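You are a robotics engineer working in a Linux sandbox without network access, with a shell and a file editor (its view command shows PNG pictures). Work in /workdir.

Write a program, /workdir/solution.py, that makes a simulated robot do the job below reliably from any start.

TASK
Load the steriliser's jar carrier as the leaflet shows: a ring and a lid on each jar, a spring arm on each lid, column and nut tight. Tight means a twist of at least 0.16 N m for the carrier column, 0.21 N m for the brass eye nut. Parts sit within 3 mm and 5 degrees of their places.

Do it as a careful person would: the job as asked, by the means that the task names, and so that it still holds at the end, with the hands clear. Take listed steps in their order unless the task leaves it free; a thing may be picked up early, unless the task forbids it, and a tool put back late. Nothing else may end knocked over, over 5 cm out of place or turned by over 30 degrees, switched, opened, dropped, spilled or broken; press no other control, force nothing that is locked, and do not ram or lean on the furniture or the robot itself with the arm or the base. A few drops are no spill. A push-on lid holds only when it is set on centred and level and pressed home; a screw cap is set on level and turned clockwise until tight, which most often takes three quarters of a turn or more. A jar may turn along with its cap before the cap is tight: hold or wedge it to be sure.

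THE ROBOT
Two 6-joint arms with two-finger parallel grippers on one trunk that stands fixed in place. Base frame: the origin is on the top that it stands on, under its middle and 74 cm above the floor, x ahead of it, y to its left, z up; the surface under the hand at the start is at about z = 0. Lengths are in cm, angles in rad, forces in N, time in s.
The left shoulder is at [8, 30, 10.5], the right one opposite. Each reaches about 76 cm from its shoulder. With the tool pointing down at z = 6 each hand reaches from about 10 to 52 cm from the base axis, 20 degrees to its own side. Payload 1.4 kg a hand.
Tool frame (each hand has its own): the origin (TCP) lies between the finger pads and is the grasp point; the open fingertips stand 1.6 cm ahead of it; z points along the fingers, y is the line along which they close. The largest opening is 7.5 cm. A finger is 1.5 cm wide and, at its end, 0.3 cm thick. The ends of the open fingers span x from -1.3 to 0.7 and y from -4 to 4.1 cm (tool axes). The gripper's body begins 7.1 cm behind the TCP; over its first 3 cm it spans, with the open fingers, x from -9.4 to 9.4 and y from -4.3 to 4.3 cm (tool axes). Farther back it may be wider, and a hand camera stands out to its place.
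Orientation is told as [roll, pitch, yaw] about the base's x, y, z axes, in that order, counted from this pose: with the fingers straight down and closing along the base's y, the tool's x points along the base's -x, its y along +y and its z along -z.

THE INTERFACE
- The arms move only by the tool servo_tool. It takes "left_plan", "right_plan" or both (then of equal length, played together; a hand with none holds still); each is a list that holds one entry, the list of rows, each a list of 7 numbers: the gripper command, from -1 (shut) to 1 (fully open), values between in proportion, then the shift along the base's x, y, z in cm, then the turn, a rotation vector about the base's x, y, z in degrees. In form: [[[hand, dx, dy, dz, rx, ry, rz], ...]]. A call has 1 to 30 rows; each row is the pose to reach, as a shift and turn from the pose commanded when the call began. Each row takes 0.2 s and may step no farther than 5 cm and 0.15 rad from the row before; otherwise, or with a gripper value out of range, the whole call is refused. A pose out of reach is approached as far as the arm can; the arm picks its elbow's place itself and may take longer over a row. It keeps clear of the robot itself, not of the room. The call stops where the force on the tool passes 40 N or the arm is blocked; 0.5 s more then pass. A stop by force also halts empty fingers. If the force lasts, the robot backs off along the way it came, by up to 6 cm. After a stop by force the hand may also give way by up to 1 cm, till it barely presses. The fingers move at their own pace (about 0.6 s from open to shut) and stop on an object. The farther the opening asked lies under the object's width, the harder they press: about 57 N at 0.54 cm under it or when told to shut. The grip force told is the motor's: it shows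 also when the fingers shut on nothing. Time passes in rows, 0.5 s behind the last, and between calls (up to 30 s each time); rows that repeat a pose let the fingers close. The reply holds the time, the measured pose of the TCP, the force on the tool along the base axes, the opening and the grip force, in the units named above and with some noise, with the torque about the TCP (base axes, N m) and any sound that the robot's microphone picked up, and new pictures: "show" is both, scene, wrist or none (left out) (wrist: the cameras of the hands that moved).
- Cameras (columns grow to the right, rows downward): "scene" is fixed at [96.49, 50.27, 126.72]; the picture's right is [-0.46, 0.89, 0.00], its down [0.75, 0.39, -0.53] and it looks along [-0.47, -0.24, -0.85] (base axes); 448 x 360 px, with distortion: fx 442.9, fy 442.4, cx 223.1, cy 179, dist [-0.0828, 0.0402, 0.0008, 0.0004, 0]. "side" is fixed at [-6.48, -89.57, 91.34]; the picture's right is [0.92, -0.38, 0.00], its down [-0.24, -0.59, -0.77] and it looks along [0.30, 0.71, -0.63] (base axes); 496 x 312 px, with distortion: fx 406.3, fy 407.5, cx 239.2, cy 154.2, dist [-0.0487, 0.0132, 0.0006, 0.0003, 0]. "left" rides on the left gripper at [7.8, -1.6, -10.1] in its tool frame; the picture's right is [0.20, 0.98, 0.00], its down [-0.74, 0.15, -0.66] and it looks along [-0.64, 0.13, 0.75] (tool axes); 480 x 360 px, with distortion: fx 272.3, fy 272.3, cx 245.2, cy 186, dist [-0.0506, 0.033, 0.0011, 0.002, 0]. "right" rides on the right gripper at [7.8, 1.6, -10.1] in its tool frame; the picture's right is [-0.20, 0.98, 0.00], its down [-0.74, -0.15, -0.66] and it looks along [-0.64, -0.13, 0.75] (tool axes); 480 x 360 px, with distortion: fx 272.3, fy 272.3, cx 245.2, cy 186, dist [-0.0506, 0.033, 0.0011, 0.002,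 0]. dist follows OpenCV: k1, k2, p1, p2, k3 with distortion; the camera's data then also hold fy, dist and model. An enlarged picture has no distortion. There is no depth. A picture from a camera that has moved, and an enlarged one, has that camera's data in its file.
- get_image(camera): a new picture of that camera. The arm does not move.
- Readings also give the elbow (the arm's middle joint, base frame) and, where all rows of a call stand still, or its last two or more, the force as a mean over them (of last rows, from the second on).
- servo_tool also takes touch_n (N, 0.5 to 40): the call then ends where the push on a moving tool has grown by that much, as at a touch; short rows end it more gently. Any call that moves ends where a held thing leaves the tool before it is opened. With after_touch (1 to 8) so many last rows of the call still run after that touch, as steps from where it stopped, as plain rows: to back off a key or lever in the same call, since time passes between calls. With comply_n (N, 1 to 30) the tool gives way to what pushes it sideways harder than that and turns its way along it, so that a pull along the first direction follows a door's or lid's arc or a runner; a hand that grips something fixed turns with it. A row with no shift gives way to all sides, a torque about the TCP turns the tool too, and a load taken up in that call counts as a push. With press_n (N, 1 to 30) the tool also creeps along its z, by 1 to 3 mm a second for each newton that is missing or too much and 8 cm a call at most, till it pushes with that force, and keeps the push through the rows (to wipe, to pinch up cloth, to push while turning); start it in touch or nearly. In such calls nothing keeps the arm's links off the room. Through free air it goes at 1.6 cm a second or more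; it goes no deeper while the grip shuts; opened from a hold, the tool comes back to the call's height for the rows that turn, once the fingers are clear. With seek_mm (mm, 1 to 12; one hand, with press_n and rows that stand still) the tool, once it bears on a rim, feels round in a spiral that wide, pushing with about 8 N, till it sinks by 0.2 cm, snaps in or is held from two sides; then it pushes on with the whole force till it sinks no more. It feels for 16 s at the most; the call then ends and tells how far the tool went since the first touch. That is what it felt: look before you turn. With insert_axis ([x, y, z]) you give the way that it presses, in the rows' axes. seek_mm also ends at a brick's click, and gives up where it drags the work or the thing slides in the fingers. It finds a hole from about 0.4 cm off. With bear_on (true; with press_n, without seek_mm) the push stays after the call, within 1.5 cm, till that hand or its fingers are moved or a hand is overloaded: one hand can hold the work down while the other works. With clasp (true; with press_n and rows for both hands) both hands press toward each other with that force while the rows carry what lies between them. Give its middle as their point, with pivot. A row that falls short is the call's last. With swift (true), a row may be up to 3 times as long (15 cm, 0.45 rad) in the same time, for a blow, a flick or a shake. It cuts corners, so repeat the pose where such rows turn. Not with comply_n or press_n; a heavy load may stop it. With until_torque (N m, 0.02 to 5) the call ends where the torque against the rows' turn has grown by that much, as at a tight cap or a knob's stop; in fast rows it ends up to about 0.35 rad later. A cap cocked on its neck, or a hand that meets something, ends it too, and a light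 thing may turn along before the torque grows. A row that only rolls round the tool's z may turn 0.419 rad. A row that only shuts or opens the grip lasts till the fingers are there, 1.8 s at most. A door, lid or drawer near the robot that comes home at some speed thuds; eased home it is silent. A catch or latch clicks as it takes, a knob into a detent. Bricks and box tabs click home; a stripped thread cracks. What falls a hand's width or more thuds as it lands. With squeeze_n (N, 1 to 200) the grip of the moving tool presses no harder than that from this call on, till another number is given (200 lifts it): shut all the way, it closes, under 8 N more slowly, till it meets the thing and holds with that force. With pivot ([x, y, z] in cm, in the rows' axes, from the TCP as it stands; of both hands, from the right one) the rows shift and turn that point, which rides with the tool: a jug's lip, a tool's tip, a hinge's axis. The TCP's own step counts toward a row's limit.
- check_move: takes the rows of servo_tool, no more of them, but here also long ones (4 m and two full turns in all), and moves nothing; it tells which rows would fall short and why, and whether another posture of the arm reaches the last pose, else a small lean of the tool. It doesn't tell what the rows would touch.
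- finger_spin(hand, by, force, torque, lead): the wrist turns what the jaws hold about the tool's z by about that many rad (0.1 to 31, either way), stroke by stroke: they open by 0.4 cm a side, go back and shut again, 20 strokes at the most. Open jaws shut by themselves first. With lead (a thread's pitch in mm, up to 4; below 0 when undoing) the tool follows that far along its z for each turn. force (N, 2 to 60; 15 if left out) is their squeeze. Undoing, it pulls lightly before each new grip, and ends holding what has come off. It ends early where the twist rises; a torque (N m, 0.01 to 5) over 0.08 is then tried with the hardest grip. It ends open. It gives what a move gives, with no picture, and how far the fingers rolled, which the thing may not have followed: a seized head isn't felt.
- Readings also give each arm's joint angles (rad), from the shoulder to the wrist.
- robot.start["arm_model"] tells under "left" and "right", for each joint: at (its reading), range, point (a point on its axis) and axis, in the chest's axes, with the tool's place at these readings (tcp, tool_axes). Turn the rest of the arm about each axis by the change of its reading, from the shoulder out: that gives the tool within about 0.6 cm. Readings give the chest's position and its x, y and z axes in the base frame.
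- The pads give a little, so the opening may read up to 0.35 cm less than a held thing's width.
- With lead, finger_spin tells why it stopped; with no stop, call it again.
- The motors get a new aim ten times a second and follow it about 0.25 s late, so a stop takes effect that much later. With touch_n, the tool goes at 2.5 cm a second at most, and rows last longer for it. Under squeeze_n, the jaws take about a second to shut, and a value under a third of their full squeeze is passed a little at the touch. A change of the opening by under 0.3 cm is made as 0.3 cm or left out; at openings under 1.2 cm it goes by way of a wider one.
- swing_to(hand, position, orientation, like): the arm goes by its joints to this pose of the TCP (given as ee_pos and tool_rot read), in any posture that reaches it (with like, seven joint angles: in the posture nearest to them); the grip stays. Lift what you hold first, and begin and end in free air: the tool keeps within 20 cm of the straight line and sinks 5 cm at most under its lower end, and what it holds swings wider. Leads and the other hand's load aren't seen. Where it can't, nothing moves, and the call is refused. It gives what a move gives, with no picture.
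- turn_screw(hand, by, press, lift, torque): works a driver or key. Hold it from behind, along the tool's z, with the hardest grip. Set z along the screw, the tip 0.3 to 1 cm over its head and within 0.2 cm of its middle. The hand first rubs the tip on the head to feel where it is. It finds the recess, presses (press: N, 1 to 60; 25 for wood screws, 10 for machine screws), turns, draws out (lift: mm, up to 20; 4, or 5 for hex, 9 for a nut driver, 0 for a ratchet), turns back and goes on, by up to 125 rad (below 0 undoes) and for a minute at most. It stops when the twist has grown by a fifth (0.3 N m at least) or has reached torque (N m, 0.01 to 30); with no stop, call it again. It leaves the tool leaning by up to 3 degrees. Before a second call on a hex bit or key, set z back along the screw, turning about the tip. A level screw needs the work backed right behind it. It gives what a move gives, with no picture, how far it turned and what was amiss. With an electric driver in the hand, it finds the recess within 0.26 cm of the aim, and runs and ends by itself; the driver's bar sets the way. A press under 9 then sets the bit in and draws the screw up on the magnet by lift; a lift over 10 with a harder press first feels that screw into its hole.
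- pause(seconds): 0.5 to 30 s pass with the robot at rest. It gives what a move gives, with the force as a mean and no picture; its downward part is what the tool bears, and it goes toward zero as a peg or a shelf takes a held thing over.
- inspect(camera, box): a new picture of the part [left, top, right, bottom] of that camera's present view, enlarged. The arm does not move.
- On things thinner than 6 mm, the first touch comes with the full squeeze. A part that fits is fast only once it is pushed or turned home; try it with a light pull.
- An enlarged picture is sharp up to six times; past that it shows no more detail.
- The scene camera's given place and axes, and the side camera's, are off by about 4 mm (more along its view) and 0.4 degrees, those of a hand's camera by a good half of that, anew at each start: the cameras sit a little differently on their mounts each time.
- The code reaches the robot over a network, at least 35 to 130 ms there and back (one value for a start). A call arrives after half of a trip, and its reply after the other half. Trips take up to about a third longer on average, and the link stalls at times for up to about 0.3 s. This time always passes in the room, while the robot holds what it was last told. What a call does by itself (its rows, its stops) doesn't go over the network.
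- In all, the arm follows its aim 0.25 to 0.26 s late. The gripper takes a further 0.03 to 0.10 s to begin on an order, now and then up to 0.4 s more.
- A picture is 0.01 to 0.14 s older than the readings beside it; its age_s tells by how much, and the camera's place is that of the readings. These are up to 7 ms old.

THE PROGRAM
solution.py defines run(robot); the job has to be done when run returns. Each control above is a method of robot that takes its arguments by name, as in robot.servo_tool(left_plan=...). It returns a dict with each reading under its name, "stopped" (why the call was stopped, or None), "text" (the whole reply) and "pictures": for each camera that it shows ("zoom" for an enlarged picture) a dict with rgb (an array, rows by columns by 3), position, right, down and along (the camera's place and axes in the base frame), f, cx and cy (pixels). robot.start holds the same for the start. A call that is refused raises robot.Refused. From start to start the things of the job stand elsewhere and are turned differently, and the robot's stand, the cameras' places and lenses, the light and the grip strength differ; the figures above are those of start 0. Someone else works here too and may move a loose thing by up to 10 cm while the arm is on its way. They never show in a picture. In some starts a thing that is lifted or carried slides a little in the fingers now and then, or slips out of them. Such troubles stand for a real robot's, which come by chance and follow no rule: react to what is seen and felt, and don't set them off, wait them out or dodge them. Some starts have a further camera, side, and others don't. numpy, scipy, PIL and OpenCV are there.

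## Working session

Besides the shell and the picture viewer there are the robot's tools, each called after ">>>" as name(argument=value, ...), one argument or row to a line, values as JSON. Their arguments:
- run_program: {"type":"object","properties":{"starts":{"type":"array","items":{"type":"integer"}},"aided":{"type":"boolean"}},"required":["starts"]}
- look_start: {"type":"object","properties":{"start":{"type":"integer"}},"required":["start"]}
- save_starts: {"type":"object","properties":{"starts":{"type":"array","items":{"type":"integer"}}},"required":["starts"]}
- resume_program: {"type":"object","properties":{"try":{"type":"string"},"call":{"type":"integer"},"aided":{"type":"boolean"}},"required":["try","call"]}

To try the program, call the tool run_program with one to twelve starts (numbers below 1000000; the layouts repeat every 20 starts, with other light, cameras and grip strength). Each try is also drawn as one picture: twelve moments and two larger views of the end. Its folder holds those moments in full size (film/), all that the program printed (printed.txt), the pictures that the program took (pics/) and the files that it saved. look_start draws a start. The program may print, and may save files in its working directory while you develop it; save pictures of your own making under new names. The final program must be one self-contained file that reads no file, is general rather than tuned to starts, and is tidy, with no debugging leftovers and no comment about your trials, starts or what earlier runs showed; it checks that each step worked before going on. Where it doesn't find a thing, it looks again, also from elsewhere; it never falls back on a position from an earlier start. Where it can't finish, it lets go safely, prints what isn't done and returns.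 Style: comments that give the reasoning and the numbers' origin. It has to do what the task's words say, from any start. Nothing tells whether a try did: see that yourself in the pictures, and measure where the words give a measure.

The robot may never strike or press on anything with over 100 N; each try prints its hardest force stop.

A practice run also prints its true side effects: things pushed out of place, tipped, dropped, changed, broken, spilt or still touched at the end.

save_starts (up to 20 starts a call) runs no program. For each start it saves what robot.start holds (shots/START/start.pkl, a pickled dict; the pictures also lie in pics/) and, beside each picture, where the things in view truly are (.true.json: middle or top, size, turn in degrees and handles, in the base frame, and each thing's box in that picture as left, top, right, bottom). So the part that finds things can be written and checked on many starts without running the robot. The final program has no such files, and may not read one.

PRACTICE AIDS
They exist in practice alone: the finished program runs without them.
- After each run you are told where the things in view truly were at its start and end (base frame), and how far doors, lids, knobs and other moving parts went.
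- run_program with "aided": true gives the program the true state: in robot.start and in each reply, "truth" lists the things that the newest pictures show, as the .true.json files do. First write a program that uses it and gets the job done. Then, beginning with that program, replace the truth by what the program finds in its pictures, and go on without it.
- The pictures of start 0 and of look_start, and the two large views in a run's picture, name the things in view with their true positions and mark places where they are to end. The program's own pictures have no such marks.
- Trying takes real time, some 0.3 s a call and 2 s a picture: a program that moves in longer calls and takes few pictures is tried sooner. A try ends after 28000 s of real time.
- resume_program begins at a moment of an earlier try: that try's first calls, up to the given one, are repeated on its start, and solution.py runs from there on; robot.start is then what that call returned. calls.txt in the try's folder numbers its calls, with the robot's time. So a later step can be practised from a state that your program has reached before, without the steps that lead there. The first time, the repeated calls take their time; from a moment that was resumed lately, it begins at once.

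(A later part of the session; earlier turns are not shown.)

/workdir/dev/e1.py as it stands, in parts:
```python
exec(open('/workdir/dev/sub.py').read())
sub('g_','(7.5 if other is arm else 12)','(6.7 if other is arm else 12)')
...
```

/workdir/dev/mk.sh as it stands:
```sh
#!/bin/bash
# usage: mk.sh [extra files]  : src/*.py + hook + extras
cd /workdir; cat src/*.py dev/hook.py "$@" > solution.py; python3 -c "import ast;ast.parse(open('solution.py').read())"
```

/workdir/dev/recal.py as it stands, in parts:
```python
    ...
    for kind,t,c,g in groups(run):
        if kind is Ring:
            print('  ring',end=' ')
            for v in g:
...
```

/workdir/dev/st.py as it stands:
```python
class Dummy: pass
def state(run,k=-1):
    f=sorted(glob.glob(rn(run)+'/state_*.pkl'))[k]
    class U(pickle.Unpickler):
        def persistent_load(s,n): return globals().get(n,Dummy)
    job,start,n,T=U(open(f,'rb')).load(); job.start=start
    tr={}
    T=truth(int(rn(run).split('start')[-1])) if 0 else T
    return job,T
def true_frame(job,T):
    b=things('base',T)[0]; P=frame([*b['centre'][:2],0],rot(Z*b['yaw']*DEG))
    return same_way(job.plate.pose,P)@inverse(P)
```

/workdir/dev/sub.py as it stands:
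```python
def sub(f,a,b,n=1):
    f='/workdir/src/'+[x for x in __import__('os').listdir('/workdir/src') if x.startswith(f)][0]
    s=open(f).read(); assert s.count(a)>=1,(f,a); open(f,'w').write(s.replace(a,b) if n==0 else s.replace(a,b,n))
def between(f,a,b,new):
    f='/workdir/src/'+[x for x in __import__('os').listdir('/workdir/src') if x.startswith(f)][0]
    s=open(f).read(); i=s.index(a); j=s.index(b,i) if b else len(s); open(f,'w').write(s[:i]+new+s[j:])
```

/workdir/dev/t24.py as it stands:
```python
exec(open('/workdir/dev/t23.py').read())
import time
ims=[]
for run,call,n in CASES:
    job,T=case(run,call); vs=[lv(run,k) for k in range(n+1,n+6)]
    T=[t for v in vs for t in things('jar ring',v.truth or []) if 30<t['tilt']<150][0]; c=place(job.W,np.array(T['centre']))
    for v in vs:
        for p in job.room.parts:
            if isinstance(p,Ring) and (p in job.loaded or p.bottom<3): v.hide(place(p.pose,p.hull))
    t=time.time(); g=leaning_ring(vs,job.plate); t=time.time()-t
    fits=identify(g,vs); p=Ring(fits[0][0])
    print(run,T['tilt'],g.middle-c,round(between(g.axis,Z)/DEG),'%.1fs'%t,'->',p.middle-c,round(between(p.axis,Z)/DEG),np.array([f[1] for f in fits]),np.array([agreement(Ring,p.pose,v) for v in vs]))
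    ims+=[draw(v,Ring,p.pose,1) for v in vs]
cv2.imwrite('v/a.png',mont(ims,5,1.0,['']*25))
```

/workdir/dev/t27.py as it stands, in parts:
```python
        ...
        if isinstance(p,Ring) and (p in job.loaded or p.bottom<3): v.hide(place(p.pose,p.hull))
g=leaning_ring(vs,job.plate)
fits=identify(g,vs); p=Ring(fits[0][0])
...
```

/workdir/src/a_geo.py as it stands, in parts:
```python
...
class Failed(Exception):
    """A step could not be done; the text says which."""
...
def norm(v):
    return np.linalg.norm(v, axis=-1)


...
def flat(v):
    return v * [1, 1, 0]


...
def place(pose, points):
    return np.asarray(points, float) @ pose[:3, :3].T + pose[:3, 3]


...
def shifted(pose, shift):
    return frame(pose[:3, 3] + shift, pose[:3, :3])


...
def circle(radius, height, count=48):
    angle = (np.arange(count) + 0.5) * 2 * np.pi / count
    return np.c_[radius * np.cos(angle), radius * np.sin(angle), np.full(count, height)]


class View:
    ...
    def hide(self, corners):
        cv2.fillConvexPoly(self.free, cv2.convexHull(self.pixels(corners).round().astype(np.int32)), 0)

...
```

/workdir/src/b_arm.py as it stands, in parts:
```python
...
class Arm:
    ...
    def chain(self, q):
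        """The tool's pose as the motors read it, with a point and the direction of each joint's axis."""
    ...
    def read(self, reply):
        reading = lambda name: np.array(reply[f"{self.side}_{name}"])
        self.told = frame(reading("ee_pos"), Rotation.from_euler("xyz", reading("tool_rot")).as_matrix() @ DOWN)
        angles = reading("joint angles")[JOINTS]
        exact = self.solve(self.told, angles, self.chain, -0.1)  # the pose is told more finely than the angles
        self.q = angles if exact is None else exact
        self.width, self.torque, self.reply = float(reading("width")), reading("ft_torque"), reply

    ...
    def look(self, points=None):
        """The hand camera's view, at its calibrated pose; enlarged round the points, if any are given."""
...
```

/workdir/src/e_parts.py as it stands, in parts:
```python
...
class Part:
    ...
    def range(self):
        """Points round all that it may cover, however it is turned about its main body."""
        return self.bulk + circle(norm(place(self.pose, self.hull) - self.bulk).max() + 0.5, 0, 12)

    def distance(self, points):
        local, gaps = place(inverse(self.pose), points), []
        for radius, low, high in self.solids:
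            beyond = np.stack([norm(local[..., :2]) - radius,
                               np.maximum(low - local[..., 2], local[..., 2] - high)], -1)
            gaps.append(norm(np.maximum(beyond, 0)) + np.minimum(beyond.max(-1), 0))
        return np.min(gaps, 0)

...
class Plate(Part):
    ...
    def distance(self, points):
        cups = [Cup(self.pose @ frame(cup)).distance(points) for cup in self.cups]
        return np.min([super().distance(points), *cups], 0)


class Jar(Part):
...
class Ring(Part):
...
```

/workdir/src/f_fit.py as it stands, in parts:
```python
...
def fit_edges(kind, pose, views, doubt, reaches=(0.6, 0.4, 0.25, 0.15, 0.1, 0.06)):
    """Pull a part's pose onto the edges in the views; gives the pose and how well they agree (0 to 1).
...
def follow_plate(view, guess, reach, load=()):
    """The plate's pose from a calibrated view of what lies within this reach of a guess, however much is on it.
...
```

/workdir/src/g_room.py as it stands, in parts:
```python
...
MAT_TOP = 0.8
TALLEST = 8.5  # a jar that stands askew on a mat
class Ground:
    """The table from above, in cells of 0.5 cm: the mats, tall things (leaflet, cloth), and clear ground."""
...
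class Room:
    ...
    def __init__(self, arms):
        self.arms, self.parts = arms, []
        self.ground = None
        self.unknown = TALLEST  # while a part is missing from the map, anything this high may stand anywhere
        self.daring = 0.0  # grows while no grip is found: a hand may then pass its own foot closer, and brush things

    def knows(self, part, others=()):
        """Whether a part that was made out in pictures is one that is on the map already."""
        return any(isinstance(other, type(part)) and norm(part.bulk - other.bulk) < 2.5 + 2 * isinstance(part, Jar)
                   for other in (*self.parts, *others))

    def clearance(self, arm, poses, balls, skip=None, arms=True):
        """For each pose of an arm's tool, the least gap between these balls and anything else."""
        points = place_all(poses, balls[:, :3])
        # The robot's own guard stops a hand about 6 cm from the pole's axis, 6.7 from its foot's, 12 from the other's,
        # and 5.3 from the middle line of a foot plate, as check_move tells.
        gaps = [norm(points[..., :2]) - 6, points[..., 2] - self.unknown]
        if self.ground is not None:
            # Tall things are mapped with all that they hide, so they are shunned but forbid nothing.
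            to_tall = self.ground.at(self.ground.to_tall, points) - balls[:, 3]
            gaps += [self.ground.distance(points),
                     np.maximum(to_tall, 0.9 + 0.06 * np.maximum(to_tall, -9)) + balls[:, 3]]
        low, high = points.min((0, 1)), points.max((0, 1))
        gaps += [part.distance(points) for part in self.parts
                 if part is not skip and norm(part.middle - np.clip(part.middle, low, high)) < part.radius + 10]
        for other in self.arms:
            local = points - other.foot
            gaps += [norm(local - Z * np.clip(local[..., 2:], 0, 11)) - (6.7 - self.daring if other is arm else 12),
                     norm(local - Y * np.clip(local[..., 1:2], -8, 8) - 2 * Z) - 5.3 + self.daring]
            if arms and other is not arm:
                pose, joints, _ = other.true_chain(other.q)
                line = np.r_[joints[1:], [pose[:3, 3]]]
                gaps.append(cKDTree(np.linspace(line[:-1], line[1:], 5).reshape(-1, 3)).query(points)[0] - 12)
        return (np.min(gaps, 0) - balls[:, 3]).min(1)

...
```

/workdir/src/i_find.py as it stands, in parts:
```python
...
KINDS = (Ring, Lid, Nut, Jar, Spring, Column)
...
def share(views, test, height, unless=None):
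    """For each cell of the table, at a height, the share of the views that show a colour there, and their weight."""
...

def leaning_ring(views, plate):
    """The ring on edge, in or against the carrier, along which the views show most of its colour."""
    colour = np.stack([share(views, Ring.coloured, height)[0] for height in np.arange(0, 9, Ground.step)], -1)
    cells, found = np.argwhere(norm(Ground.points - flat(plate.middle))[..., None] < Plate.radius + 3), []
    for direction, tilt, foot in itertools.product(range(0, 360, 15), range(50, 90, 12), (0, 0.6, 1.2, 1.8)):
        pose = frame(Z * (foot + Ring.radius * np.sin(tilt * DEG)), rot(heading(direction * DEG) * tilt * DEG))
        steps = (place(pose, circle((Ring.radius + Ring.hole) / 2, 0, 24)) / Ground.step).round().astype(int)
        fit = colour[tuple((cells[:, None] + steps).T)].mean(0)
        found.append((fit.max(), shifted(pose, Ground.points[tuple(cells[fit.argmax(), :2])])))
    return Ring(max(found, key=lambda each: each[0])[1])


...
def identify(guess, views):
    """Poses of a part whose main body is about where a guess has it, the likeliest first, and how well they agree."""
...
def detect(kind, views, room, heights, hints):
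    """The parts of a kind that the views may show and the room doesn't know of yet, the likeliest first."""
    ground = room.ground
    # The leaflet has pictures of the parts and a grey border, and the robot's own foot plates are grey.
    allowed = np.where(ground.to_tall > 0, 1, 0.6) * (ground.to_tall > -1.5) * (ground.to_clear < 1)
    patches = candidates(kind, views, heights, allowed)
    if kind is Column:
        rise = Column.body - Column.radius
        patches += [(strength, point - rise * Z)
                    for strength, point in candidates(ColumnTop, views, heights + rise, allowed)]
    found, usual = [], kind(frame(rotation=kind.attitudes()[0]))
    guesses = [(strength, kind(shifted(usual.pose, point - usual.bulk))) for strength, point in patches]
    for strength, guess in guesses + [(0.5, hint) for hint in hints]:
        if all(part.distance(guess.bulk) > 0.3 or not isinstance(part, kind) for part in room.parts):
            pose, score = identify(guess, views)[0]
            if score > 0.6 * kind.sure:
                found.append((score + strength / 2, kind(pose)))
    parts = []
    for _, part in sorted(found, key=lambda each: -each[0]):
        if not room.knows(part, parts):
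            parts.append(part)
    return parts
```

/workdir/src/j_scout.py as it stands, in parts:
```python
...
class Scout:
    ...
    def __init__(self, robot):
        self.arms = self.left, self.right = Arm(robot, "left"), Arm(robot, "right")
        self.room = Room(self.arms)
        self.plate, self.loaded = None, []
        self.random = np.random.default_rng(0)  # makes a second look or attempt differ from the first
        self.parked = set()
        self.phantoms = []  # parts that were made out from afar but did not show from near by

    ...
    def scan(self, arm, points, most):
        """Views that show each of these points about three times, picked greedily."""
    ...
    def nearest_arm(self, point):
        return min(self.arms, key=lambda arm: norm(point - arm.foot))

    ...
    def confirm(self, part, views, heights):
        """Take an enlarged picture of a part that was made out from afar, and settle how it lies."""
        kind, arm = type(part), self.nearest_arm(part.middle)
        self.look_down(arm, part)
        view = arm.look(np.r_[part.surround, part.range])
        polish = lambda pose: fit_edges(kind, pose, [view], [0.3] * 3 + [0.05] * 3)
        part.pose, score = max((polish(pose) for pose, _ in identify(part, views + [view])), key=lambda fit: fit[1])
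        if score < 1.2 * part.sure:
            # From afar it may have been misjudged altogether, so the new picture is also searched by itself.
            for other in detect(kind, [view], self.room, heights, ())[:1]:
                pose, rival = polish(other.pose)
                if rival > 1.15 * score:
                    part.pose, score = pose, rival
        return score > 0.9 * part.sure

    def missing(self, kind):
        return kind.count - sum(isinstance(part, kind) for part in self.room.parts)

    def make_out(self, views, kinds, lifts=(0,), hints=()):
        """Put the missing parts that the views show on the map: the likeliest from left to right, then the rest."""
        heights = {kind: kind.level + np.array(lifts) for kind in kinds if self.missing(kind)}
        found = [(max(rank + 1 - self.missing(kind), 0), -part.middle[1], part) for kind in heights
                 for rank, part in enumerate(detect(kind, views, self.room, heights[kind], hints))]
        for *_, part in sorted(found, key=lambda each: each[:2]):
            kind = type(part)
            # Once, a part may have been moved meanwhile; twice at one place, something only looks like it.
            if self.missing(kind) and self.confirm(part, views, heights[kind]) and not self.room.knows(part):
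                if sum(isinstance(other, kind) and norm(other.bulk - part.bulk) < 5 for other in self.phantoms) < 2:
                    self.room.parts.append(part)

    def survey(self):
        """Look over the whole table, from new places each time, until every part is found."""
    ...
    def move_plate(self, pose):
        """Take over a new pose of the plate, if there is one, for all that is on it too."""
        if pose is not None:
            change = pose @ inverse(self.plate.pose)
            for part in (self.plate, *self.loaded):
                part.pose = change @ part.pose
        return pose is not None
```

View /workdir/v/a.png

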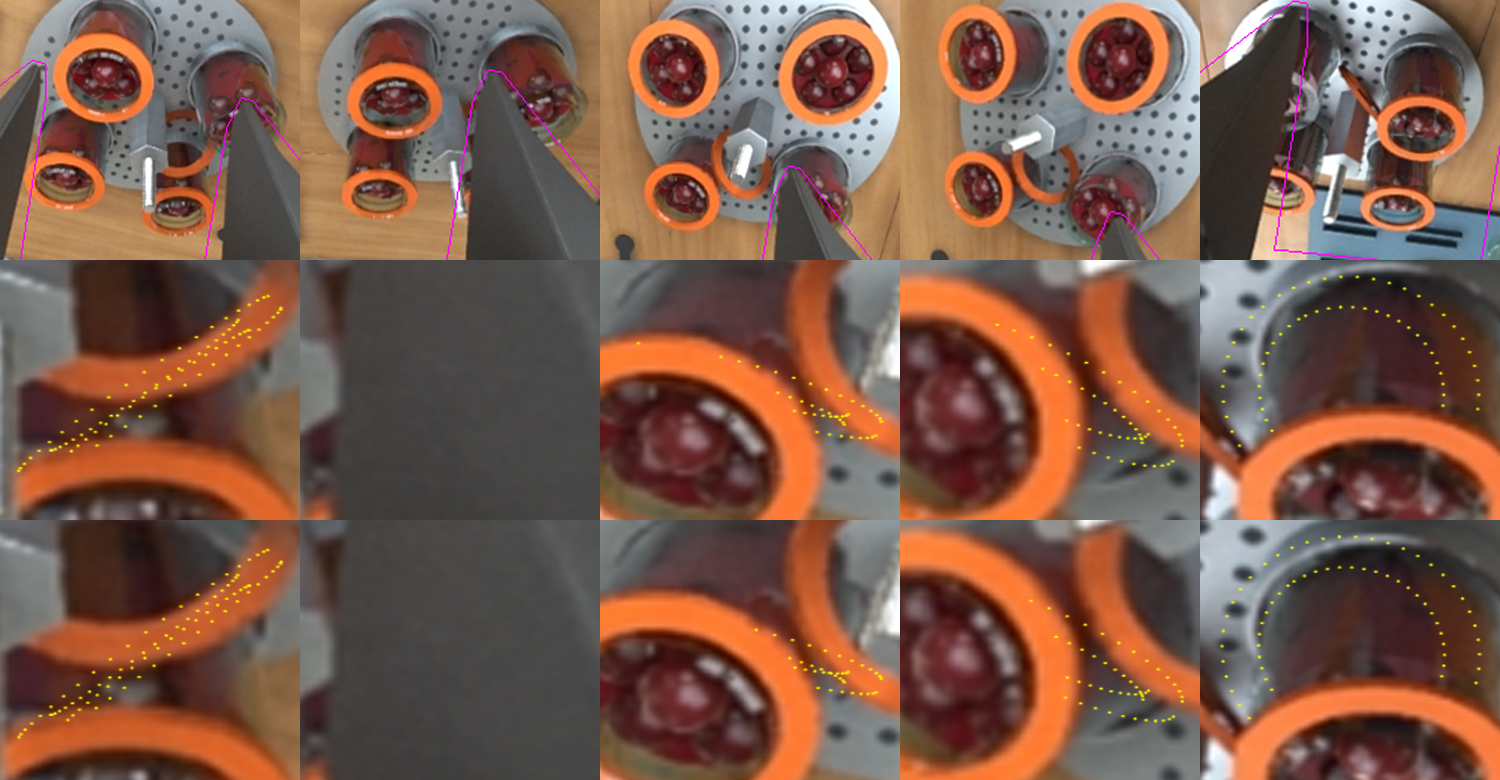

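```bash
cd /workdir; cat src/f_fit.py; sed -n 95,189p src/a_geo.py; cat dev/rs.py dev/res.py
```

```text
# ---------------------------------------------------------------- fitting a part's edges to pictures

FINE = 0.2, 0.15, 0.1, 0.06  # how far (cm) edges are sought, round by round, from a pose that is nearly right


def showing(kind, table, pose, view):
    """The samples of a part's shape that show in a view: whether the ground lies beyond them,
    their places, their pixels, the outward normals there, and how long they look (0 to 1)."""
    ray = place(inverse(pose), view.pose[:3, 3]) - table[:, :3]
    first, second = np.sum(table[:, 6:9] * ray, 1) > 0, np.sum(table[:, 9:12] * ray, 1) > 0
    # Where each line of sight enters and leaves the part's solid core, counted from the sample toward the camera.
    radius, *ends = kind.core
    square, mixed = np.sum(ray[:, :2] ** 2, 1), np.sum(ray[:, :2] * table[:, :2], 1)
    half = np.sqrt(np.maximum(mixed ** 2 - square * (np.sum(table[:, :2] ** 2, 1) - radius ** 2), 0))
    low, high = np.sort((ends - table[:, 2:3]) / ray[:, 2:], 1).T
    enters, leaves = np.maximum((-mixed - half) / square, low), np.minimum((half - mixed) / square, high)
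    facing = (first != second) | (first & second & (table[:, 12] > 0))
    index = np.nonzero(facing & (leaves <= np.maximum(enters, 0)))[0]
    table, tinted = moved(table[index], pose), (index < len(kind.outline)) & (leaves <= enters)[index]
    pixels = view.pixels(table[:, :3])
    across = cross(table[:, 3:6], unit(view.pose[:3, 3] - table[:, :3]))
    across *= np.where(np.sum(across * (table[:, 6:9] + table[:, 9:12]), 1) < 0, -1, 1)[:, None]
    normals = unit((across @ view.pose[:3, :3])[:, :2])
    free = view.sees(pixels) if len(index) else []
    return tinted[free, None], table[free, :3], pixels[free], normals[free], norm(across[free])


def contrast(view, pixels, normals, blur, tint, tinted):
    """How well the picture has an edge across these places, from 0 to 1; 0.5 for a step of 12 %.

    The tinted ones must have more of the tint inside; for the others any change of colour counts."""
    if blur not in view.slopes:
        level = cv2.GaussianBlur(np.log(view.rgb.astype(np.float32) + 20), (0, 0), blur)
        view.slopes[blur] = [cv2.Sobel(level, cv2.CV_32F, *way, scale=blur / 3.2) for way in ((1, 0), (0, 1))]
    right, down = (view.sample(slope, pixels) for slope in view.slopes[blur])
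    across = right * normals[..., :1] + down * normals[..., 1:]
    along = down * normals[..., :1] - right * normals[..., 1:]
    # Shadows and gloss change the brightness but hardly the hue, which therefore counts double.
    change = lambda slope: norm(2 * slope - 1.4 * slope.mean(-1, keepdims=True))
    step = np.where(tinted, -across @ tint - 0.7 * np.abs(along @ tint), change(across) - 0.7 * change(along))
    step = np.maximum(step, 0) * view.sees(pixels)
    return step / (step + 0.12)


def fit_edges(kind, pose, views, doubt, reaches=(0.6, 0.4, 0.25, 0.15, 0.1, 0.06)):
    """Pull a part's pose onto the edges in the views; gives the pose and how well they agree (0 to 1).

    doubt tells how far it may be from the first pose: cm along and rad about x, y and z, through
    its middle. For a turn about its own axis the last of these holds, however it lies."""
    middle, anchor = frame(Z * kind.height / 2), pose
    axes = np.kron(np.eye(2), pose[:3, :3])
    firmness = axes.T / np.square(doubt) @ axes
    firmness[5, :] = firmness[:, 5] = np.eye(6)[5] / doubt[5] ** 2
    for reach in reaches:
        rows, misses, weights, score = [], [], [], np.zeros(2)
        centred = pose @ middle
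        # Details lie close to each other and would be mistaken from afar.
        table = kind.outline if reach > 0.2 and len(kind.outline) else np.r_[kind.outline, kind.details]
        for view in views:
            tinted, points, pixels, normals, lengths = showing(kind, table, pose, view)
            if len(points) < 8:
                continue
            scale = view.focal[0] / norm(centred[:3, 3] - view.pose[:3, 3])  # pixels per cm
            span = max(reach * scale, 2.5)
            offsets = np.linspace(-span, span, 21)
            places = pixels[:, None] + offsets[:, None] * normals[:, None]
            strength = contrast(view, places, normals[:, None], 1.2 if span < 12 else 2.0, kind.tint, tinted)
            peak = np.zeros_like(strength, bool)
            peak[:, 1:-1] = (strength[:, 1:-1] >= strength[:, :-2]) & (strength[:, 1:-1] > strength[:, 2:])
            rated = strength * peak * np.exp(-(offsets / span) ** 2)
            at = np.clip(rated.argmax(1), 1, 19)
            before, top, after = (strength[np.arange(len(at)), at + i] for i in (-1, 0, 1))
            found = offsets[at] + np.clip((after - before) / np.maximum(4 * top - 2 * before - 2 * after, 1e-6),
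                                          -0.5, 0.5) * span / 10
            base = view.pixels(points)
            steps = [centred @ nudged(np.eye(4), step) @ inverse(centred) for step in 1e-4 * np.eye(6)]
            rows.append(np.stack([np.sum((view.pixels(place(step, points)) - base) * normals, 1)
                                  for step in steps], 1) / 1e-4 / scale)
            misses.append(found / scale)
            weights.append(lengths * (top * (rated.max(1) > 0)) ** 2)
            score += [lengths @ strength[:, 10], lengths.sum()]
        if not rows:
            return pose, 0.0
        rows, misses, weights = np.concatenate(rows), np.concatenate(misses), np.concatenate(weights)
        back = inverse(centred) @ anchor @ middle
        back = np.r_[back[:3, 3], rotvec(back)]
        step, noise = np.zeros(6), 0.02 + 0.4 * reach
        for tolerance in (reach, 0.6 * reach, 0.35 * reach, 0.25 * reach):
            trust = weights / (1 + ((misses - rows @ step) / tolerance) ** 2) ** 2 / noise ** 2
            step = np.linalg.solve((rows.T * trust) @ rows + firmness, (rows.T * trust) @ misses + firmness @ back)
        pose = nudged(centred, step) @ inverse(middle)
        # Nothing lies deeper in the table than the calibration's error at arm's length.
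        pose = shifted(pose, Z * max(-0.3 - kind(pose).bottom, 0))
    return pose, score[0] / score[1]


def agreement(kind, pose, view, blur=1.2):
    """How well a part's edges, at this pose as it is, agree with a view (0 to 1)."""
    tinted, _, pixels, normals, lengths = showing(kind, np.r_[kind.outline, kind.details], pose, view)
    if len(pixels) < 8:
        return 0.0
    return np.average(contrast(view, pixels[:, None], normals[:, None], blur, kind.tint, tinted)[:, 0], weights=lengths)


def follow_plate(view, guess, reach, load=()):
    """The plate's pose from a calibrated view of what lies within this reach of a guess, however much is on it.

    The holes give it but for whole steps of their grid; its rim settles these, where load and glare don't hide it."""
    guess = along(guess, Z, flat(guess[:3, 3]))
    pixels = find_holes(view, guess[:3, 3], Plate.radius + reach)
    if len(pixels) < 10:
        return None
    for part in load:
        view.hide(place(part.pose, part.hull))
    spots = place(inverse(guess), view.at_height(pixels, PLATE_TOP))[:, :2] @ [1, 1j] / PITCH
    angles = np.arange(-45, 45, 0.25) * DEG
    cells = np.exp(-1j * angles)[:, None] * spots
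    cells = np.stack([cells.real, cells.imag], -1)
    phases = np.exp(2j * np.pi * cells).sum(1)
    best = np.argmax(np.abs(phases).sum(1) - 3 * np.abs(angles))
    shift = np.angle(phases[best]) / (2 * np.pi)
    cells = cells[best] - shift
    on_grid = norm(cells - cells.round()) < 0.2
    if on_grid.sum() < 10:
        return None
    pixels, cells, found = pixels[on_grid], cells[on_grid].round(), []
    # A plate that is moved leaves its grid within 3 mm and 2 degrees of the old one only once in a hundred times.
    stayed = lambda middle: norm(shift + middle) * PITCH < 0.3 and abs(angles[best]) < 2 * DEG
    for middle in itertools.product(range(-10, 11), repeat=2):
        inside = np.abs(norm(cells - middle) * PITCH - 5.5) < 3.5
        if inside.sum() >= max(10, 0.75 * len(cells)):
            pose = guess @ frame(rotation=rot(Z * angles[best])) @ frame([*(shift + middle) * PITCH, 0])
            score = agreement(Plate, pose, view, 2.0) - 0.05 * any(middle) + 0.1 * stayed(middle)
            found.append((score, pose, middle, inside))
    if not found:
        return None
    _, pose, middle, inside = max(found, key=lambda each: each[0])
    holes = np.c_[(cells - middle) * PITCH, np.full(len(cells), PLATE_TOP)]
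    camera, misfit = fit_camera(view, holes[inside], pixels[inside], inverse(pose) @ view.pose, (0.3, 0.005))
    pose = view.pose @ inverse(camera)
    return pose if misfit < 3 and (stayed(middle) or agreement(Plate, pose, view) > Plate.sure) else None

def shifted(pose, shift):
    return frame(pose[:3, 3] + shift, pose[:3, :3])


def turned(pose, rotation, pivot):
    return frame(pivot - rotation @ pivot, rotation) @ pose


def drawn_back(tools, back, up=0.0):
    """Tool poses moved back along their own z, and upward."""
    tools = np.array(tools)
    tools[..., :3, 3] += up * Z - back * tools[..., :3, 2]
    return tools


def along(pose, axis, position):
    """The pose with its z swung onto an axis by the shortest way, at a new position."""
    return frame(position, swing(pose[:3, 2], axis) @ pose[:3, :3])


def spins(count):
    return np.array([frame(rotation=rot(Z * 2 * np.pi * i / count)) for i in range(count)])


def end_for_end(length):
    """The pose that swaps the origin with the point this far along z."""
    return frame(Z * length, rot(X * np.pi))


def nudged(pose, step):
    """The pose after a small shift and turn (6 numbers) in its own axes."""
    return pose @ frame(step[:3], rot(step[3:6]))


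def blend(a, b, share):
    turn = rot(rotvec(b[:3, :3] @ a[:3, :3].T) * share)
    return frame(a[:3, 3] + (b[:3, 3] - a[:3, 3]) * share, turn @ a[:3, :3])


def alike(a, b):
    """Whether two poses of a part differ by no more than two looks at it may."""
    return norm(a[:3, 3] - b[:3, 3]) < 0.6 and between(a[:3, 2], b[:3, 2]) < 0.1


def circle(radius, height, count=48):
    angle = (np.arange(count) + 0.5) * 2 * np.pi / count
    return np.c_[radius * np.cos(angle), radius * np.sin(angle), np.full(count, height)]


class View:
    """A picture, freed of lens distortion, with the pose of its camera."""

    def __init__(self, picture):
        self.focal = np.array([picture["f"], picture.get("fy", picture["f"])])
        self.centre = np.array([picture["cx"], picture["cy"]])
        self.rgb = np.ascontiguousarray(picture["rgb"])
        if "dist" in picture:
            lens = np.diag([*self.focal, 1.0])
            lens[:2, 2] = self.centre
            maps = cv2.initUndistortRectifyMap(lens, np.asarray(picture["dist"], float), None, lens,
                                               self.rgb.shape[1::-1], cv2.CV_32FC1)
            self.rgb = cv2.remap(self.rgb, *maps, cv2.INTER_CUBIC, borderMode=cv2.BORDER_REPLICATE)
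        axes = np.c_[picture["right"], picture["down"], picture["along"]]
        self.pose = frame(picture["position"], Rotation.from_matrix(axes).as_matrix())
        self.size = np.array(self.rgb.shape[1::-1])
        self.free = np.ones(self.rgb.shape[:2], np.uint8)  # 0 where the hand hides the room
        self.slopes = {}

    def pixels(self, points, pose=None):
        local = place(inverse(self.pose if pose is None else pose), points)
        return local[..., :2] / np.maximum(local[..., 2:], 0.1) * self.focal + self.centre

    def at_height(self, pixels, height):
        local = (np.asarray(pixels, float) - self.centre) / self.focal
        rays, eye = np.c_[local, np.ones(len(local))] @ self.pose[:3, :3].T, self.pose[:3, 3]
        return eye + rays * ((height - eye[2]) / np.minimum(rays[:, 2:], -1e-3))

    def sample(self, image, pixels, mode=cv2.INTER_LINEAR):
        grid = np.asarray(pixels, np.float32)
        values = cv2.remap(image, grid.reshape(-1, grid.shape[-2], 2), None, mode)
        return values.reshape(grid.shape[:-1] + image.shape[2:])

    def hide(self, corners):
        cv2.fillConvexPoly(self.free, cv2.convexHull(self.pixels(corners).round().astype(np.int32)), 0)

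    def sees(self, pixels):
        return self.sample(self.free, pixels, cv2.INTER_NEAREST) > 0

    def from_above(self, middle, half, step):
        """The level square round a point as seen from above: colours, what of it shows, points."""
        side = np.arange(-half, half + step / 2, step)
        points = np.stack(np.broadcast_arrays(middle[0] + side[None], middle[1] + side[:, None], middle[2]), -1)
        pixels = self.pixels(points)
        return self.sample(self.rgb, pixels), self.sees(pixels), points
MORE=9
RES=['/workdir/runs/051_start%s/state_%04d.pkl'%x for x in ((141,473),(142,572),(148,518),(151,482),(149,0))][:4]

def run(robot):
    import glob
    now=robot.start; robot=_R(robot)
    c=[]
    for f in RES:
        class U(pickle.Unpickler):
            def persistent_load(s,n): return globals().get(n)
        j=U(open(f,'rb')).load()[0]; c.append((abs(j.left.reply['clock']-now['clock'])+norm(np.array(j.left.reply['left_ee_pos'])-now['left_ee_pos']),f))
    log(sorted(c)[0]); job=resume(robot,min(c)[1])
    air=[p for p in job.loose(KINDS) if p.bottom>4]
    for p in air: job.search(p)
    n0=[len(job.room.parts)]; f0=Job.fill
    def fill(s,seat):
        if n0: del s.room.parts[n0.pop():]
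        return f0(s,seat)
    Job.fill=fill; LAST_STEP[0]=max(len(job.filled)+1,MORE)
    try: job.load(); print('loaded')
    except Failed as e: print('not done',e)
    for a in job.arms: job.park(a)
    final(robot)
```

```bash
cd /workdir; cat dev/sub.py; cat > /tmp/e.py <<'E'
exec(open('dev/sub.py').read())
sub('g_','''        self.arms, self.parts = arms, []
''','''        self.arms, self.parts = arms, []
        self.loaded = []  # those of the parts that are on the carrier
''')
between('g_','    def knows(self','    def clearance(','''    def taken(self, points):
        """Whether points lie inside what is on the carrier, by more than the pictures' error."""
        return np.any([part.distance(points) < -0.4 for part in self.loaded], 0)

    def admits(self, part, others=()):
        """Whether a part that was made out in pictures can be there, and isn't on the map already."""
        return np.mean(self.taken(place(part.pose, part.shell))) < 0.1 and not any(
            isinstance(other, type(part)) and norm(part.bulk - other.bulk) < 2.5 + 2 * isinstance(part, Jar)
            for other in (*self.parts, *others))

''')
sub('i_','''def leaning_ring(views, plate):''','''def leaning_ring(views, room, plate):''')
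sub('i_','''    colour = np.stack([share(views, Ring.coloured, height)[0] for height in np.arange(0, 9, Ground.step)], -1)
''','''    colour = np.stack([share(views, Ring.coloured, height)[0] - room.taken(Ground.points + Z * height)
                       for height in np.arange(0, 9, Ground.step)], -1)
''')
sub('i_','if not room.knows(part, parts):','if room.admits(part, parts):')
sub('j_','self.plate, self.loaded = None, []','self.plate, self.loaded = None, self.room.loaded')
sub('j_','and not self.room.knows(part):','and self.room.admits(part):')
sub('j_','''        view = arm.look(np.r_[part.surround, part.range])
        polish = lambda pose: fit_edges(kind, pose, [view], [0.3] * 3 + [0.05] * 3)
        part.pose, score = max((polish(pose) for pose, _ in identify(part, views + [view])), key=lambda fit: fit[1])
''','''        view = arm.look(np.r_[part.surround, part.range])
        if part.lies:
            self.hide_rings([view])
        polish = lambda pose: fit_edges(kind, pose, [view], [0.3] * 3 + [0.05] * 3)
        part.pose, score = max((polish(pose) for pose, _ in identify(part, views + [view])),
                               key=lambda fit: (self.room.admits(kind(fit[0])), fit[1]))
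''')
E
grep -n "knows\|\.loaded *=" dev/*.py src/*.py | head -20; cat dev/trace.py | head -120
```

```text
def sub(f,a,b,n=1):
    f='/workdir/src/'+[x for x in __import__('os').listdir('/workdir/src') if x.startswith(f)][0]
    s=open(f).read(); assert s.count(a)>=1,(f,a); open(f,'w').write(s.replace(a,b) if n==0 else s.replace(a,b,n))
def between(f,a,b,new):
    f='/workdir/src/'+[x for x in __import__('os').listdir('/workdir/src') if x.startswith(f)][0]
    s=open(f).read(); i=s.index(a); j=s.index(b,i) if b else len(s); open(f,'w').write(s[:i]+new+s[j:])
dev/e17.py:3:    col=of(job,Column)[0]; L.line(shifted(L.pose,7*Z)); fit_plate(job,L); col.pose=shifted(job.plate.pose,.8*Z); job.loaded=[col]; job.jars=[]
dev/fake.py:25:    job,T,W,vs=setup(run); J=Job.__new__(Job); J.__dict__.update(job.__dict__); J.arms=J.left,J.right; J.loaded=[]; J.random=np.random.default_rng(0); J.parked=set(); J.missed=[]; J.phantoms=[]
dev/m3.py:54:    job.loaded=getattr(job,'loaded',[])+[part]
src/g_room.py:45:    def knows(self, part, others=()):
src/i_find.py:145:        if not room.knows(part, parts):
src/j_scout.py:11:        self.plate, self.loaded = None, []
src/j_scout.py:175:            if self.missing(kind) and self.confirm(part, views, heights[kind]) and not self.room.knows(part):

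LOGF=open('log.txt','a',buffering=1); JOB=[None]
def log(*a):
    r=JOB[0].robot if JOB[0] else None
    print('#%d v%d'%(r.n if r else 0,VIEWS[0]),*a,file=LOGF)
def traced(cls,name,before=None,after=None):
    f=getattr(cls,name)
    def g(s,*a,**k):
        x=before(s,*a,**k) if before else None
        try: r=f(s,*a,**k)
        except Failed as e:
            if not getattr(e,'logged',0): log('!!',name,type(e).__name__,e); e.logged=1
            raise
        if after: after(s,x,r,*a,**k)
        return r
    setattr(cls,name,g)
def near_truth(job,part):
    if not TRUTH[0] or not hasattr(job,'W'): return ''
    c=[t for t in TRUTH[0] if type(part) in [k for n,k in KNAMES.items() if n in t['name']]]
    if not c: return ''
    t=min(c,key=lambda t:norm(place(job.W,np.array(t['centre']))-part.middle))
    return 'err %s true tilt %s'%(part.middle-place(job.W,np.array(t['centre'])),t.get('tilt'))
SC=[0]; _fe=fit_edges
def tilt(p): return between(p.axis,Z)/DEG
def obs_after(s,x,r,arm,part,*a):
    sc=agreement(type(part),part.pose,LAST[0])
    log('   see',part.name,'held' if part is arm.held else '',r,'%.2f'%sc,'moved',part.middle-x[0],'%.1fdeg'%(between(part.axis,x[1])/DEG),'tilt %.1f'%tilt(part),near_truth(s,part))
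LAST=[None]; _l3=Arm.look
def _look3(s,*a,**k): LAST[0]=_l3(s,*a,**k); return LAST[0]
Arm.look=_look3
traced(Scout,'observe',lambda s,arm,part,*a:(part.middle,part.axis),obs_after)
traced(Scout,'observe_seat',None,lambda s,x,r,a,seat:seat.under and log('   under',seat.shift,'%.2f'%agreement(type(seat.under),shifted(seat.under.pose,seat.shift),LAST[0]),near_truth(s,type(seat.under)(shifted(seat.under.pose,seat.shift))) if type(seat.under) is not Stud else ''))
GOAL=[None]
def open_after(s,x,r,width,*a,**k):
    if width==0: log('    shut w',s.width,'gf',s.reply[s.side+'_finger_force'],'miss',s.tip-GOAL[0][:3,3] if GOAL[0] is not None else '','F',x,s.force,'dt %.1f'%(s.reply['clock']-T0[0]))
T0=[0]
def open_before(s,*a,**k): T0[0]=s.reply['clock']; return s.force
traced(Arm,'open_to',open_before,open_after)
traced(Job,'nudge',lambda s,seat,p:log(' NUDGE',seat.off(p),p.axis))
traced(Scout,'observe_plate',lambda s,a:s.plate.pose,lambda s,x,r,a:log('   plate',r,s.plate.pose[:3,3]-x[:3,3],'%.1fdeg'%(rotvec(s.plate.pose@inverse(x))[2]/DEG),'%.2f'%agreement(Plate,s.plate.pose,LAST[0])))
traced(Scout,'confirm',lambda s,p,*v:p.middle,lambda s,x,r,p,*v:log('  confirm',p.name,r,'%.2f'%agreement(type(p),p.pose,LAST[0]),p.middle,'moved %.1f'%norm(p.middle-x),'tilt %.1f'%tilt(p),near_truth(s,p)))
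traced(Scout,'calibrate_arm',None,lambda s,x,r,a,*k:log('calibrated',a.side,r is not None and r[:3,3]))
traced(Scout,'search',lambda s,p:log('SEARCH',p.name,p.middle))
traced(Scout,'survey',lambda s:log('SURVEY'))
traced(Job,'take',lambda s,a,p,g:log(' take',a.side,p.name,p.middle,'lean %.0f'%(between(-g[:3,2],Z)/DEG),'tool z',(p.pose@g)[:3,2]),lambda s,x,r,a,p,g:log('  took',a.held is not None,'w',a.width,a.held and a.hold[:3,3]-inverse(g)[:3,3]))
traced(Job,'set_down',lambda s,a,g:log(' set down',a.held.name))
for n in('lower','hook'): traced(Job,n,lambda s,a,seat:log(' put',seat.kind.name),lambda s,x,r,a,seat:log('  lowered',r,place(a.pose,a.hold[:3,3])-seat.pose[:3,3],a.force))
_holds=Seat.holds
HL=[0]
def holds(s,p): HL[0]=(s.off(p),rotvec(p.pose@inverse(s.home(p.pose)))/DEG); return _holds(s,p)
Seat.holds=holds
def chk(s,x,r,seat,p): log(' check',p.name,seat.part is p,'off',*HL[0])
traced(Job,'check',None,chk)
TZ=[]
_rd=Job.run_down
def rd(arm,tools):
    TZ.clear(); r=_rd(arm,tools); log('  stroke',len(tools),r,np.array(TZ),[(t['yaw'],t['centre'][2]) for t in TRUTH[0] or [] if re.search('base|column|nut|spring',t['name'])]); return r
Job.run_down=staticmethod(rd)
traced(Job,'tighten',lambda *a:TZ.clear(),lambda s,x,r,a,p:log('  tighten',r,np.array(TZ),a.force,[(t['yaw'],t['centre'][2]) for t in TRUTH[0] or [] if re.search('base|column|nut|spring',t['name'])]))
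traced(Arm,'line',None,lambda s,x,r,*a,**k:TZ.append(s.torque[2]))
def edge_after(s,x,r,goal,point=np.zeros(3),*a,**k):
    GOAL[0]=goal; log('      edge',((place(s.pose,point)-place(goal,point))*10).round(1),'z %.2f'%place(s.pose,point)[2],s.force)
traced(Arm,'edge_to',None,edge_after)
_fill=Job.fill
def fill(s,seat):
    s.step=getattr(s,'step',0)+1; s.filled=getattr(s,'filled',[])
    if s.step<=len(s.filled): return s.filled[s.step-1]
    if s.step>LAST_STEP[0]: raise Failed('dev stop')
    save(s); log('FILL',s.step,seat.kind.name,'t=%s'%s.left.reply.get('clock')); r=_fill(s,seat); s.filled.append(r); return r
Job.fill=fill; LAST_STEP=[99]
def make(robot):
    job=JOB[0]=_Job(robot); job.robot=robot; return job
_Job=Job
def cal_after(s,x,r):
    if TRUTH[0] and things('base'): s.W=true_frame(s,TRUTH[0])
traced(Scout,'calibrate_arms',None,cal_after)
_run=run; _init=Scout.__init__
def init(s,robot): _init(s,robot); s.robot=robot; JOB[0]=s
Scout.__init__=init
def final(robot):
    r=robot.get_image(camera='scene')
    if JOB[0].plate is not None: snap(robot,'end',JOB[0].plate.middle+4*Z,26)
def run(robot):
    robot=_R(robot); TRUTH[0]=robot.start.get('truth'); _run(robot); final(robot)
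def resume(robot,path):
    job=JOB[0]=load(robot,path); job.step=0; return job
```

```bash
cd /workdir; python3 - <<'E'
s=open('/tmp/e.py').read()
s=s.replace("        if part.lies:\n            self.hide_rings","        if kind is Ring:\n            self.hide_rings")
s+='''
sub('j_','    def confirm(self','    def hide_rings(self, views):\\n        """The rings on the map would outshine one that shows only in part."""\\n        for view, part in itertools.product(views, self.room.parts):\\n            if isinstance(part, Ring):\\n                view.hide(place(part.pose, part.hull))\\n\\n    def confirm(self')
between('j_','            self.make_out(views, KINDS)\\n','    # -- close looks',"""            self.make_out(views, KINDS)
            for kind in filter(self.missing, KINDS if self.loaded else ()):
                self.look_round(self.left, kind, self.plate.middle)
            if not any(map(self.missing, KINDS)):
                break
        self.room.unknown = 0.0

    def look_round(self, arm, kind, point, hints=()):
        \\"\\"\\"Look for a missing part round a point.\\"\\"\\"
        views = list(self.scan(arm, flat(point) + NEAR_BY, 5))
        # It may have come down on the jars, or between them.
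        by_load = self.loaded and norm(flat(point - self.plate.middle)) < 14
        if by_load and kind is Ring:
            self.hide_rings(views)
            hints = [*hints, leaning_ring(views, self.room, self.plate)]
        self.make_out(views, [kind], (0, Jar.shoulder) if by_load else (0,), hints)

    def search(self, part):
        \\"\\"\\"Find a part again that was moved or has slipped: first round its last place, then everywhere.\\"\\"\\"
        if part is self.plate:
            self.room.unknown = max([TALLEST] + [place(each.pose, each.hull)[:, 2].max() for each in self.loaded])
            for view in itertools.chain(*(self.scan(self.left, flat(part.middle) + NEAR_BY, 4) for _ in range(2))):
                if self.move_plate(follow_plate(view, part.pose, 12)):
                    self.room.unknown = 0.0
                    return
            raise Failed("the carrier base was not found again")
        self.room.parts.remove(part)
        self.phantoms += [] if part.proven else [part]
        self.room.unknown = TALLEST
        # On the bare plate, the column's colour doesn't give it away.
        on_plate = norm(flat(part.middle - self.plate.middle)) < 14
        offsets = [0 * X] + [*circle(2.5, 0, 6), *circle(5, 0, 12)] * bool(on_plate and isinstance(part, Column))
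        hints = [part] + [type(part)(shifted(part.pose, offset + Z * (MAT_TOP - part.bottom))) for offset in offsets]
        self.look_round(self.left if self.left.held else self.nearest_arm(part.middle), type(part), part.middle, hints)
        if self.missing(type(part)):
            self.survey()
        self.room.unknown = 0.0

""")
sub('j_','class Scout:','NEAR_BY = np.concatenate([circle(radius, 2, 4 * radius) for radius in (2, 6, 10, 14)])  # where a lost part may be\\n\\n\\nclass Scout:')
'''
open('/tmp/e.py','w').write(s)
E
python3 /tmp/e.py && sed -i 's/leaning_ring(vs,job.plate)/leaning_ring(vs,job.room,job.plate)/' dev/t24.py dev/t27.py && sed -i 's/job.start=start$/job.start=start; job.room.loaded=job.loaded/' dev/st.py && sed -i 's/job=JOB\[0\]=load(robot,path); job.step=0/job=JOB[0]=load(robot,path); job.room.loaded=job.loaded; job.step=0/' dev/trace.py && python3 dev/t27.py && cp v/a.png v/b.png && python3 dev/t24.py; head -8 src/j_scout.py
```

```text
{'name': 'rubber jar ring', 'centre': [26.2, 24.5, 3.4], 'size': [5.6, 5.6, 0.3], 'yaw': -90.0, 'tilt': 116, 'foot_top_z': [-0.1, 6.8]} [26.85 24.49  3.4 ]
[ 0.05 -0.09 -0.26] 62 -> [-0.09 -0.11  0.01] 67 [0.52 0.4 ] [0.42 0.17 0.58 0.56 0.3 ]
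[-0.09 -0.11  0.01] 66.55573060639347 0.5152051944911312
[ 0.17  0.66 -1.62] 17.482507156325475 0.3959003058545658
051_start141 115 [ 0.3  -0.12 -0.26] 62 2.2s -> [-0.03  0.06 -0.02] 64 [0.67 0.14] [0.47 0.7  0.46 0.5  0.8 ]
051_start142 90 [ 0.16 -0.35 -0.2 ] 86 2.1s -> [-0.03 -0.05 -0.01] 89 [0.54 0.36] [0.54 0.7  0.53 0.52 0.57]
051_start148 71 [ 0.09 -0.09 -0.07] 74 2.1s -> [-0.04 -0.   -0.1 ] 72 [0.54 0.47] [0.36 0.52 0.46 0.63 0.54]
051_start151 58 [-0.04 -0.13 -0.06] 62 1.9s -> [-0.24 -0.06  0.13] 57 [0.43 0.18] [0.48 0.52 0.28 0.58 0.7 ]
041_start93 86 [ 0.12 -0.34 -0.1 ] 86 2.1s -> [-0.04 -0.14 -0.09] 85 [0.57 0.1 ] [0.46 0.62 0.42 0.66 0.5 ]


# ---------------------------------------------------------------- looking

NEAR_BY = np.concatenate([circle(radius, 2, 4 * radius) for radius in (2, 6, 10, 14)])  # where a lost part may be


class Scout:
```

```bash
cd /workdir; ls runs/059_start167/state_* | tr '\n' ' ' | sed 's/runs.059_start167.//g'; echo; grep -n "^#5[89]\|^#60[0-9] " runs/059_start167/log.txt | cut -c1-170 | head -40; cat dev/hook.py | head -90
```

```text
state_0127.pkl state_0388.pkl state_0415.pkl state_0444.pkl state_0472.pkl state_0500.pkl state_0527.pkl state_0554.pkl state_0581.pkl 
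289:#580 v154    plate True [ 0.02  0.06 -0.03] 0.2deg 0.61
290:#581 v155    see ring  True 0.69 moved [ 0.22 -0.07 -0.07] 0.2deg tilt 0.2 err [ 0.    0.02 -0.17] true tilt 0
291:#581 v155  check ring True off [ 0.19 -0.12 -0.05] [-0.19  0.02 -0.  ]
292:#581 v155 FILL 9 ring t=1086.8
293:#581 v155  take left ring [ 27.43 -15.29   1.83] lean 20 tool z [ 0.24 -0.25 -0.94]
294:#584 v156    see ring  True 0.87 moved [-0.1  0.2  0.2] 0.6deg tilt 0.6 err [-0.26 -0.08  0.23] true tilt 0
295:#586 v157    see ring  True 0.87 moved [ 0.01 -0.    0.02] 0.1deg tilt 0.5 err [-0.25 -0.09  0.25] true tilt 0
296:#588 v157       edge [-1.  -0.5  1.8] z 3.67 [-0.6  1.9 -1.4]
297:#589 v157       edge [-0.5  0.2  0.4] z 3.45 [ 0.1 -1.2  1.3]
298:#590 v157     shut w 0.49 gf 12.3 miss [0.22 0.13 0.22] F [ 0.1 -1.2  1.3] [-2.3  4.9 -0.6] dt 2.4
299:#592 v158    see ring held True 0.87 moved [ 0.03 -0.13  0.06] 2.1deg tilt 2.1 err [-0.22 -0.03  0.25] true tilt 2
300:#592 v158   took True w 0.49 [ 0.07 -0.06  0.11]
301:#592 v158  put ring
302:#594 v158    [servo_tool stopped: stopped in row 11 (left hand): the held thing left the tool; the commanded pose is now the measured one]
303:#594 v158 !! hook Lost the ring is not where it was
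304:#594 v158 SEARCH ring [21.89 26.14 12.17]
305:#608 v164   confirm ring False 0.10 [29.83 25.83  1.38] moved 1.9 tilt 0.7 err [ 2.98  1.34 -2.02] true tilt 116


# ======================= dev only
import pickle, time, os, re
np.set_printoptions(precision=2, suppress=True, linewidth=220)
VIEWS=[0]; TRUTH=[None]; TAG=['']
_look=Arm.look
class _R:
    def __init__(s,robot): s.__dict__['r']=robot; s.__dict__['n']=0
    def __getattr__(s,k):
        f=getattr(s.r,k)
        if k in('start','Refused'): return f
        def g(**kw):
            r=f(**kw); s.__dict__['n']+=1
            if r.get('truth') is not None: TRUTH[0]=r['truth']
            if r.get('stopped'): log('   [%s stopped: %s]'%(k,r['stopped']))
            if k=='servo_tool' and re.search('short|reach|itself|clear|ound|thud|crack|click',r['text']): log('   [call %d text: %s]'%(s.n,' '.join(l for l in r['text'].split('\n') if not re.match('(left_|right_|clock|chest|truth)',l))[:400]))
            return r
        return g
def _look2(self,*a,**k):
    v=_look(self,*a,**k); VIEWS[0]+=1
    d={k:x for k,x in v.__dict__.items() if k in('focal','centre','pose','size','q','on_tool','tool','grey')}
    d.update(png=cv2.imencode('.png',v.rgb)[1],free=cv2.imencode('.png',v.free)[1],side=self.side,width=self.width,truth=TRUTH[0],tag=TAG[0],call=getattr(self.robot,'n',0),errors=self.errors,tool=self.pose,mount=self.mount,told=self.told)
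    pickle.dump(d,open('views_%03d.pkl'%VIEWS[0],'wb')); v.n=VIEWS[0]
    return v
Arm.look=_look2
def things(name,r=None): return [t for t in (r or TRUTH[0]) if name in t['name']]
def show(a,tag=''):
    T=a.pose; print(tag,'#%d'%a.robot.n,'t',a.reply.get('clock'),'tip',T[:3,3],'z',T[:3,2],'F',a.force,'T',a.torque,'w',a.width,'gf',a.reply[a.side+'_finger_force'])
def snap(robot,name,P,w=14,cam='scene'):
    v=View(robot.start['pictures'][cam]); u=v.pixels(np.array(P,float)); s=w*v.focal[0]/norm(v.pose[:3,3]-P)
    s=max(s,v.size[0]/6); sz=np.array([s,s*v.size[1]/v.size[0]]); c=np.clip(u-sz/2,0,v.size-sz)
    r=robot.inspect(camera=cam,box=[int(x) for x in (*c,*(c+sz))]); cv2.imwrite(name+'.png',r['pictures']['zoom']['rgb'][:,:,::-1]); return r
def jgo(a,q,**k):
    n=int(np.abs(q-a.q).max()/0.1)+1
    return a.follow([a.q+(q-a.q)*(i+1)/n for i in range(n)],**k)

KNAMES={'base':Plate,'cherry':Jar,'jar ring':Ring,'jar lid':Lid,'spring':Spring,'column':Column,'nut':Nut}
def true_frame(job,T):
    """base frame -> calibrated frame, through the plate"""
    b=things('base',T)[0]; P=frame([*b['centre'][:2],0],rot(Z*b['yaw']*DEG))
    return same_way(job.plate.pose,P)@inverse(P)

def save(job,tag=''):
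    arms=(job.left,job.right); r=job.robot; keep=[(a.robot,a.reply) for a in arms]
    job.robot=None
    for a in arms: a.robot=None; a.reply={k:v for k,v in a.reply.items() if k!='pictures'}
    import io
    class P(pickle.Pickler):
        def persistent_id(s,o): return o.__name__ if isinstance(o,type) and globals().get(o.__name__) is o and o.__module__==Job.__module__ else None
    f=open('state_%04d.pkl'%r.n,'wb'); P(f).dump((job,r.start,r.n,TRUTH[0])); f.close()
    job.robot=r
    for a,(x,y) in zip(arms,keep): a.robot,a.reply=x,y
def load(robot,path):
    class U(pickle.Unpickler):
        def persistent_load(s,n): return globals()[n]
    job,start,n,TRUTH[0]=U(open(path,'rb')).load()
    robot.__dict__['start']=start; robot.__dict__['n']=n; job.robot=job.left.robot=job.right.robot=robot
    return job
Arm.force=property(lambda s:np.array(s.reply[s.side+'_wrist_force']))
_attempt=attempt
def attempt(step,c):
    def g():
        try: step()
        except Failed: raise
        except Exception:
            import traceback; print('CRASH',traceback.format_exc()); raise
    return _attempt(g,c)
```

```bash
cd /workdir; cat > dev/rs.py <<'E'
MORE=9
RES=['/workdir/runs/059_start167/state_0581.pkl']
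E
bash dev/mk.sh dev/trace.py dev/rs.py dev/res.py; python3 -m py_compile solution.py && echo ok
```

```text
ok
```

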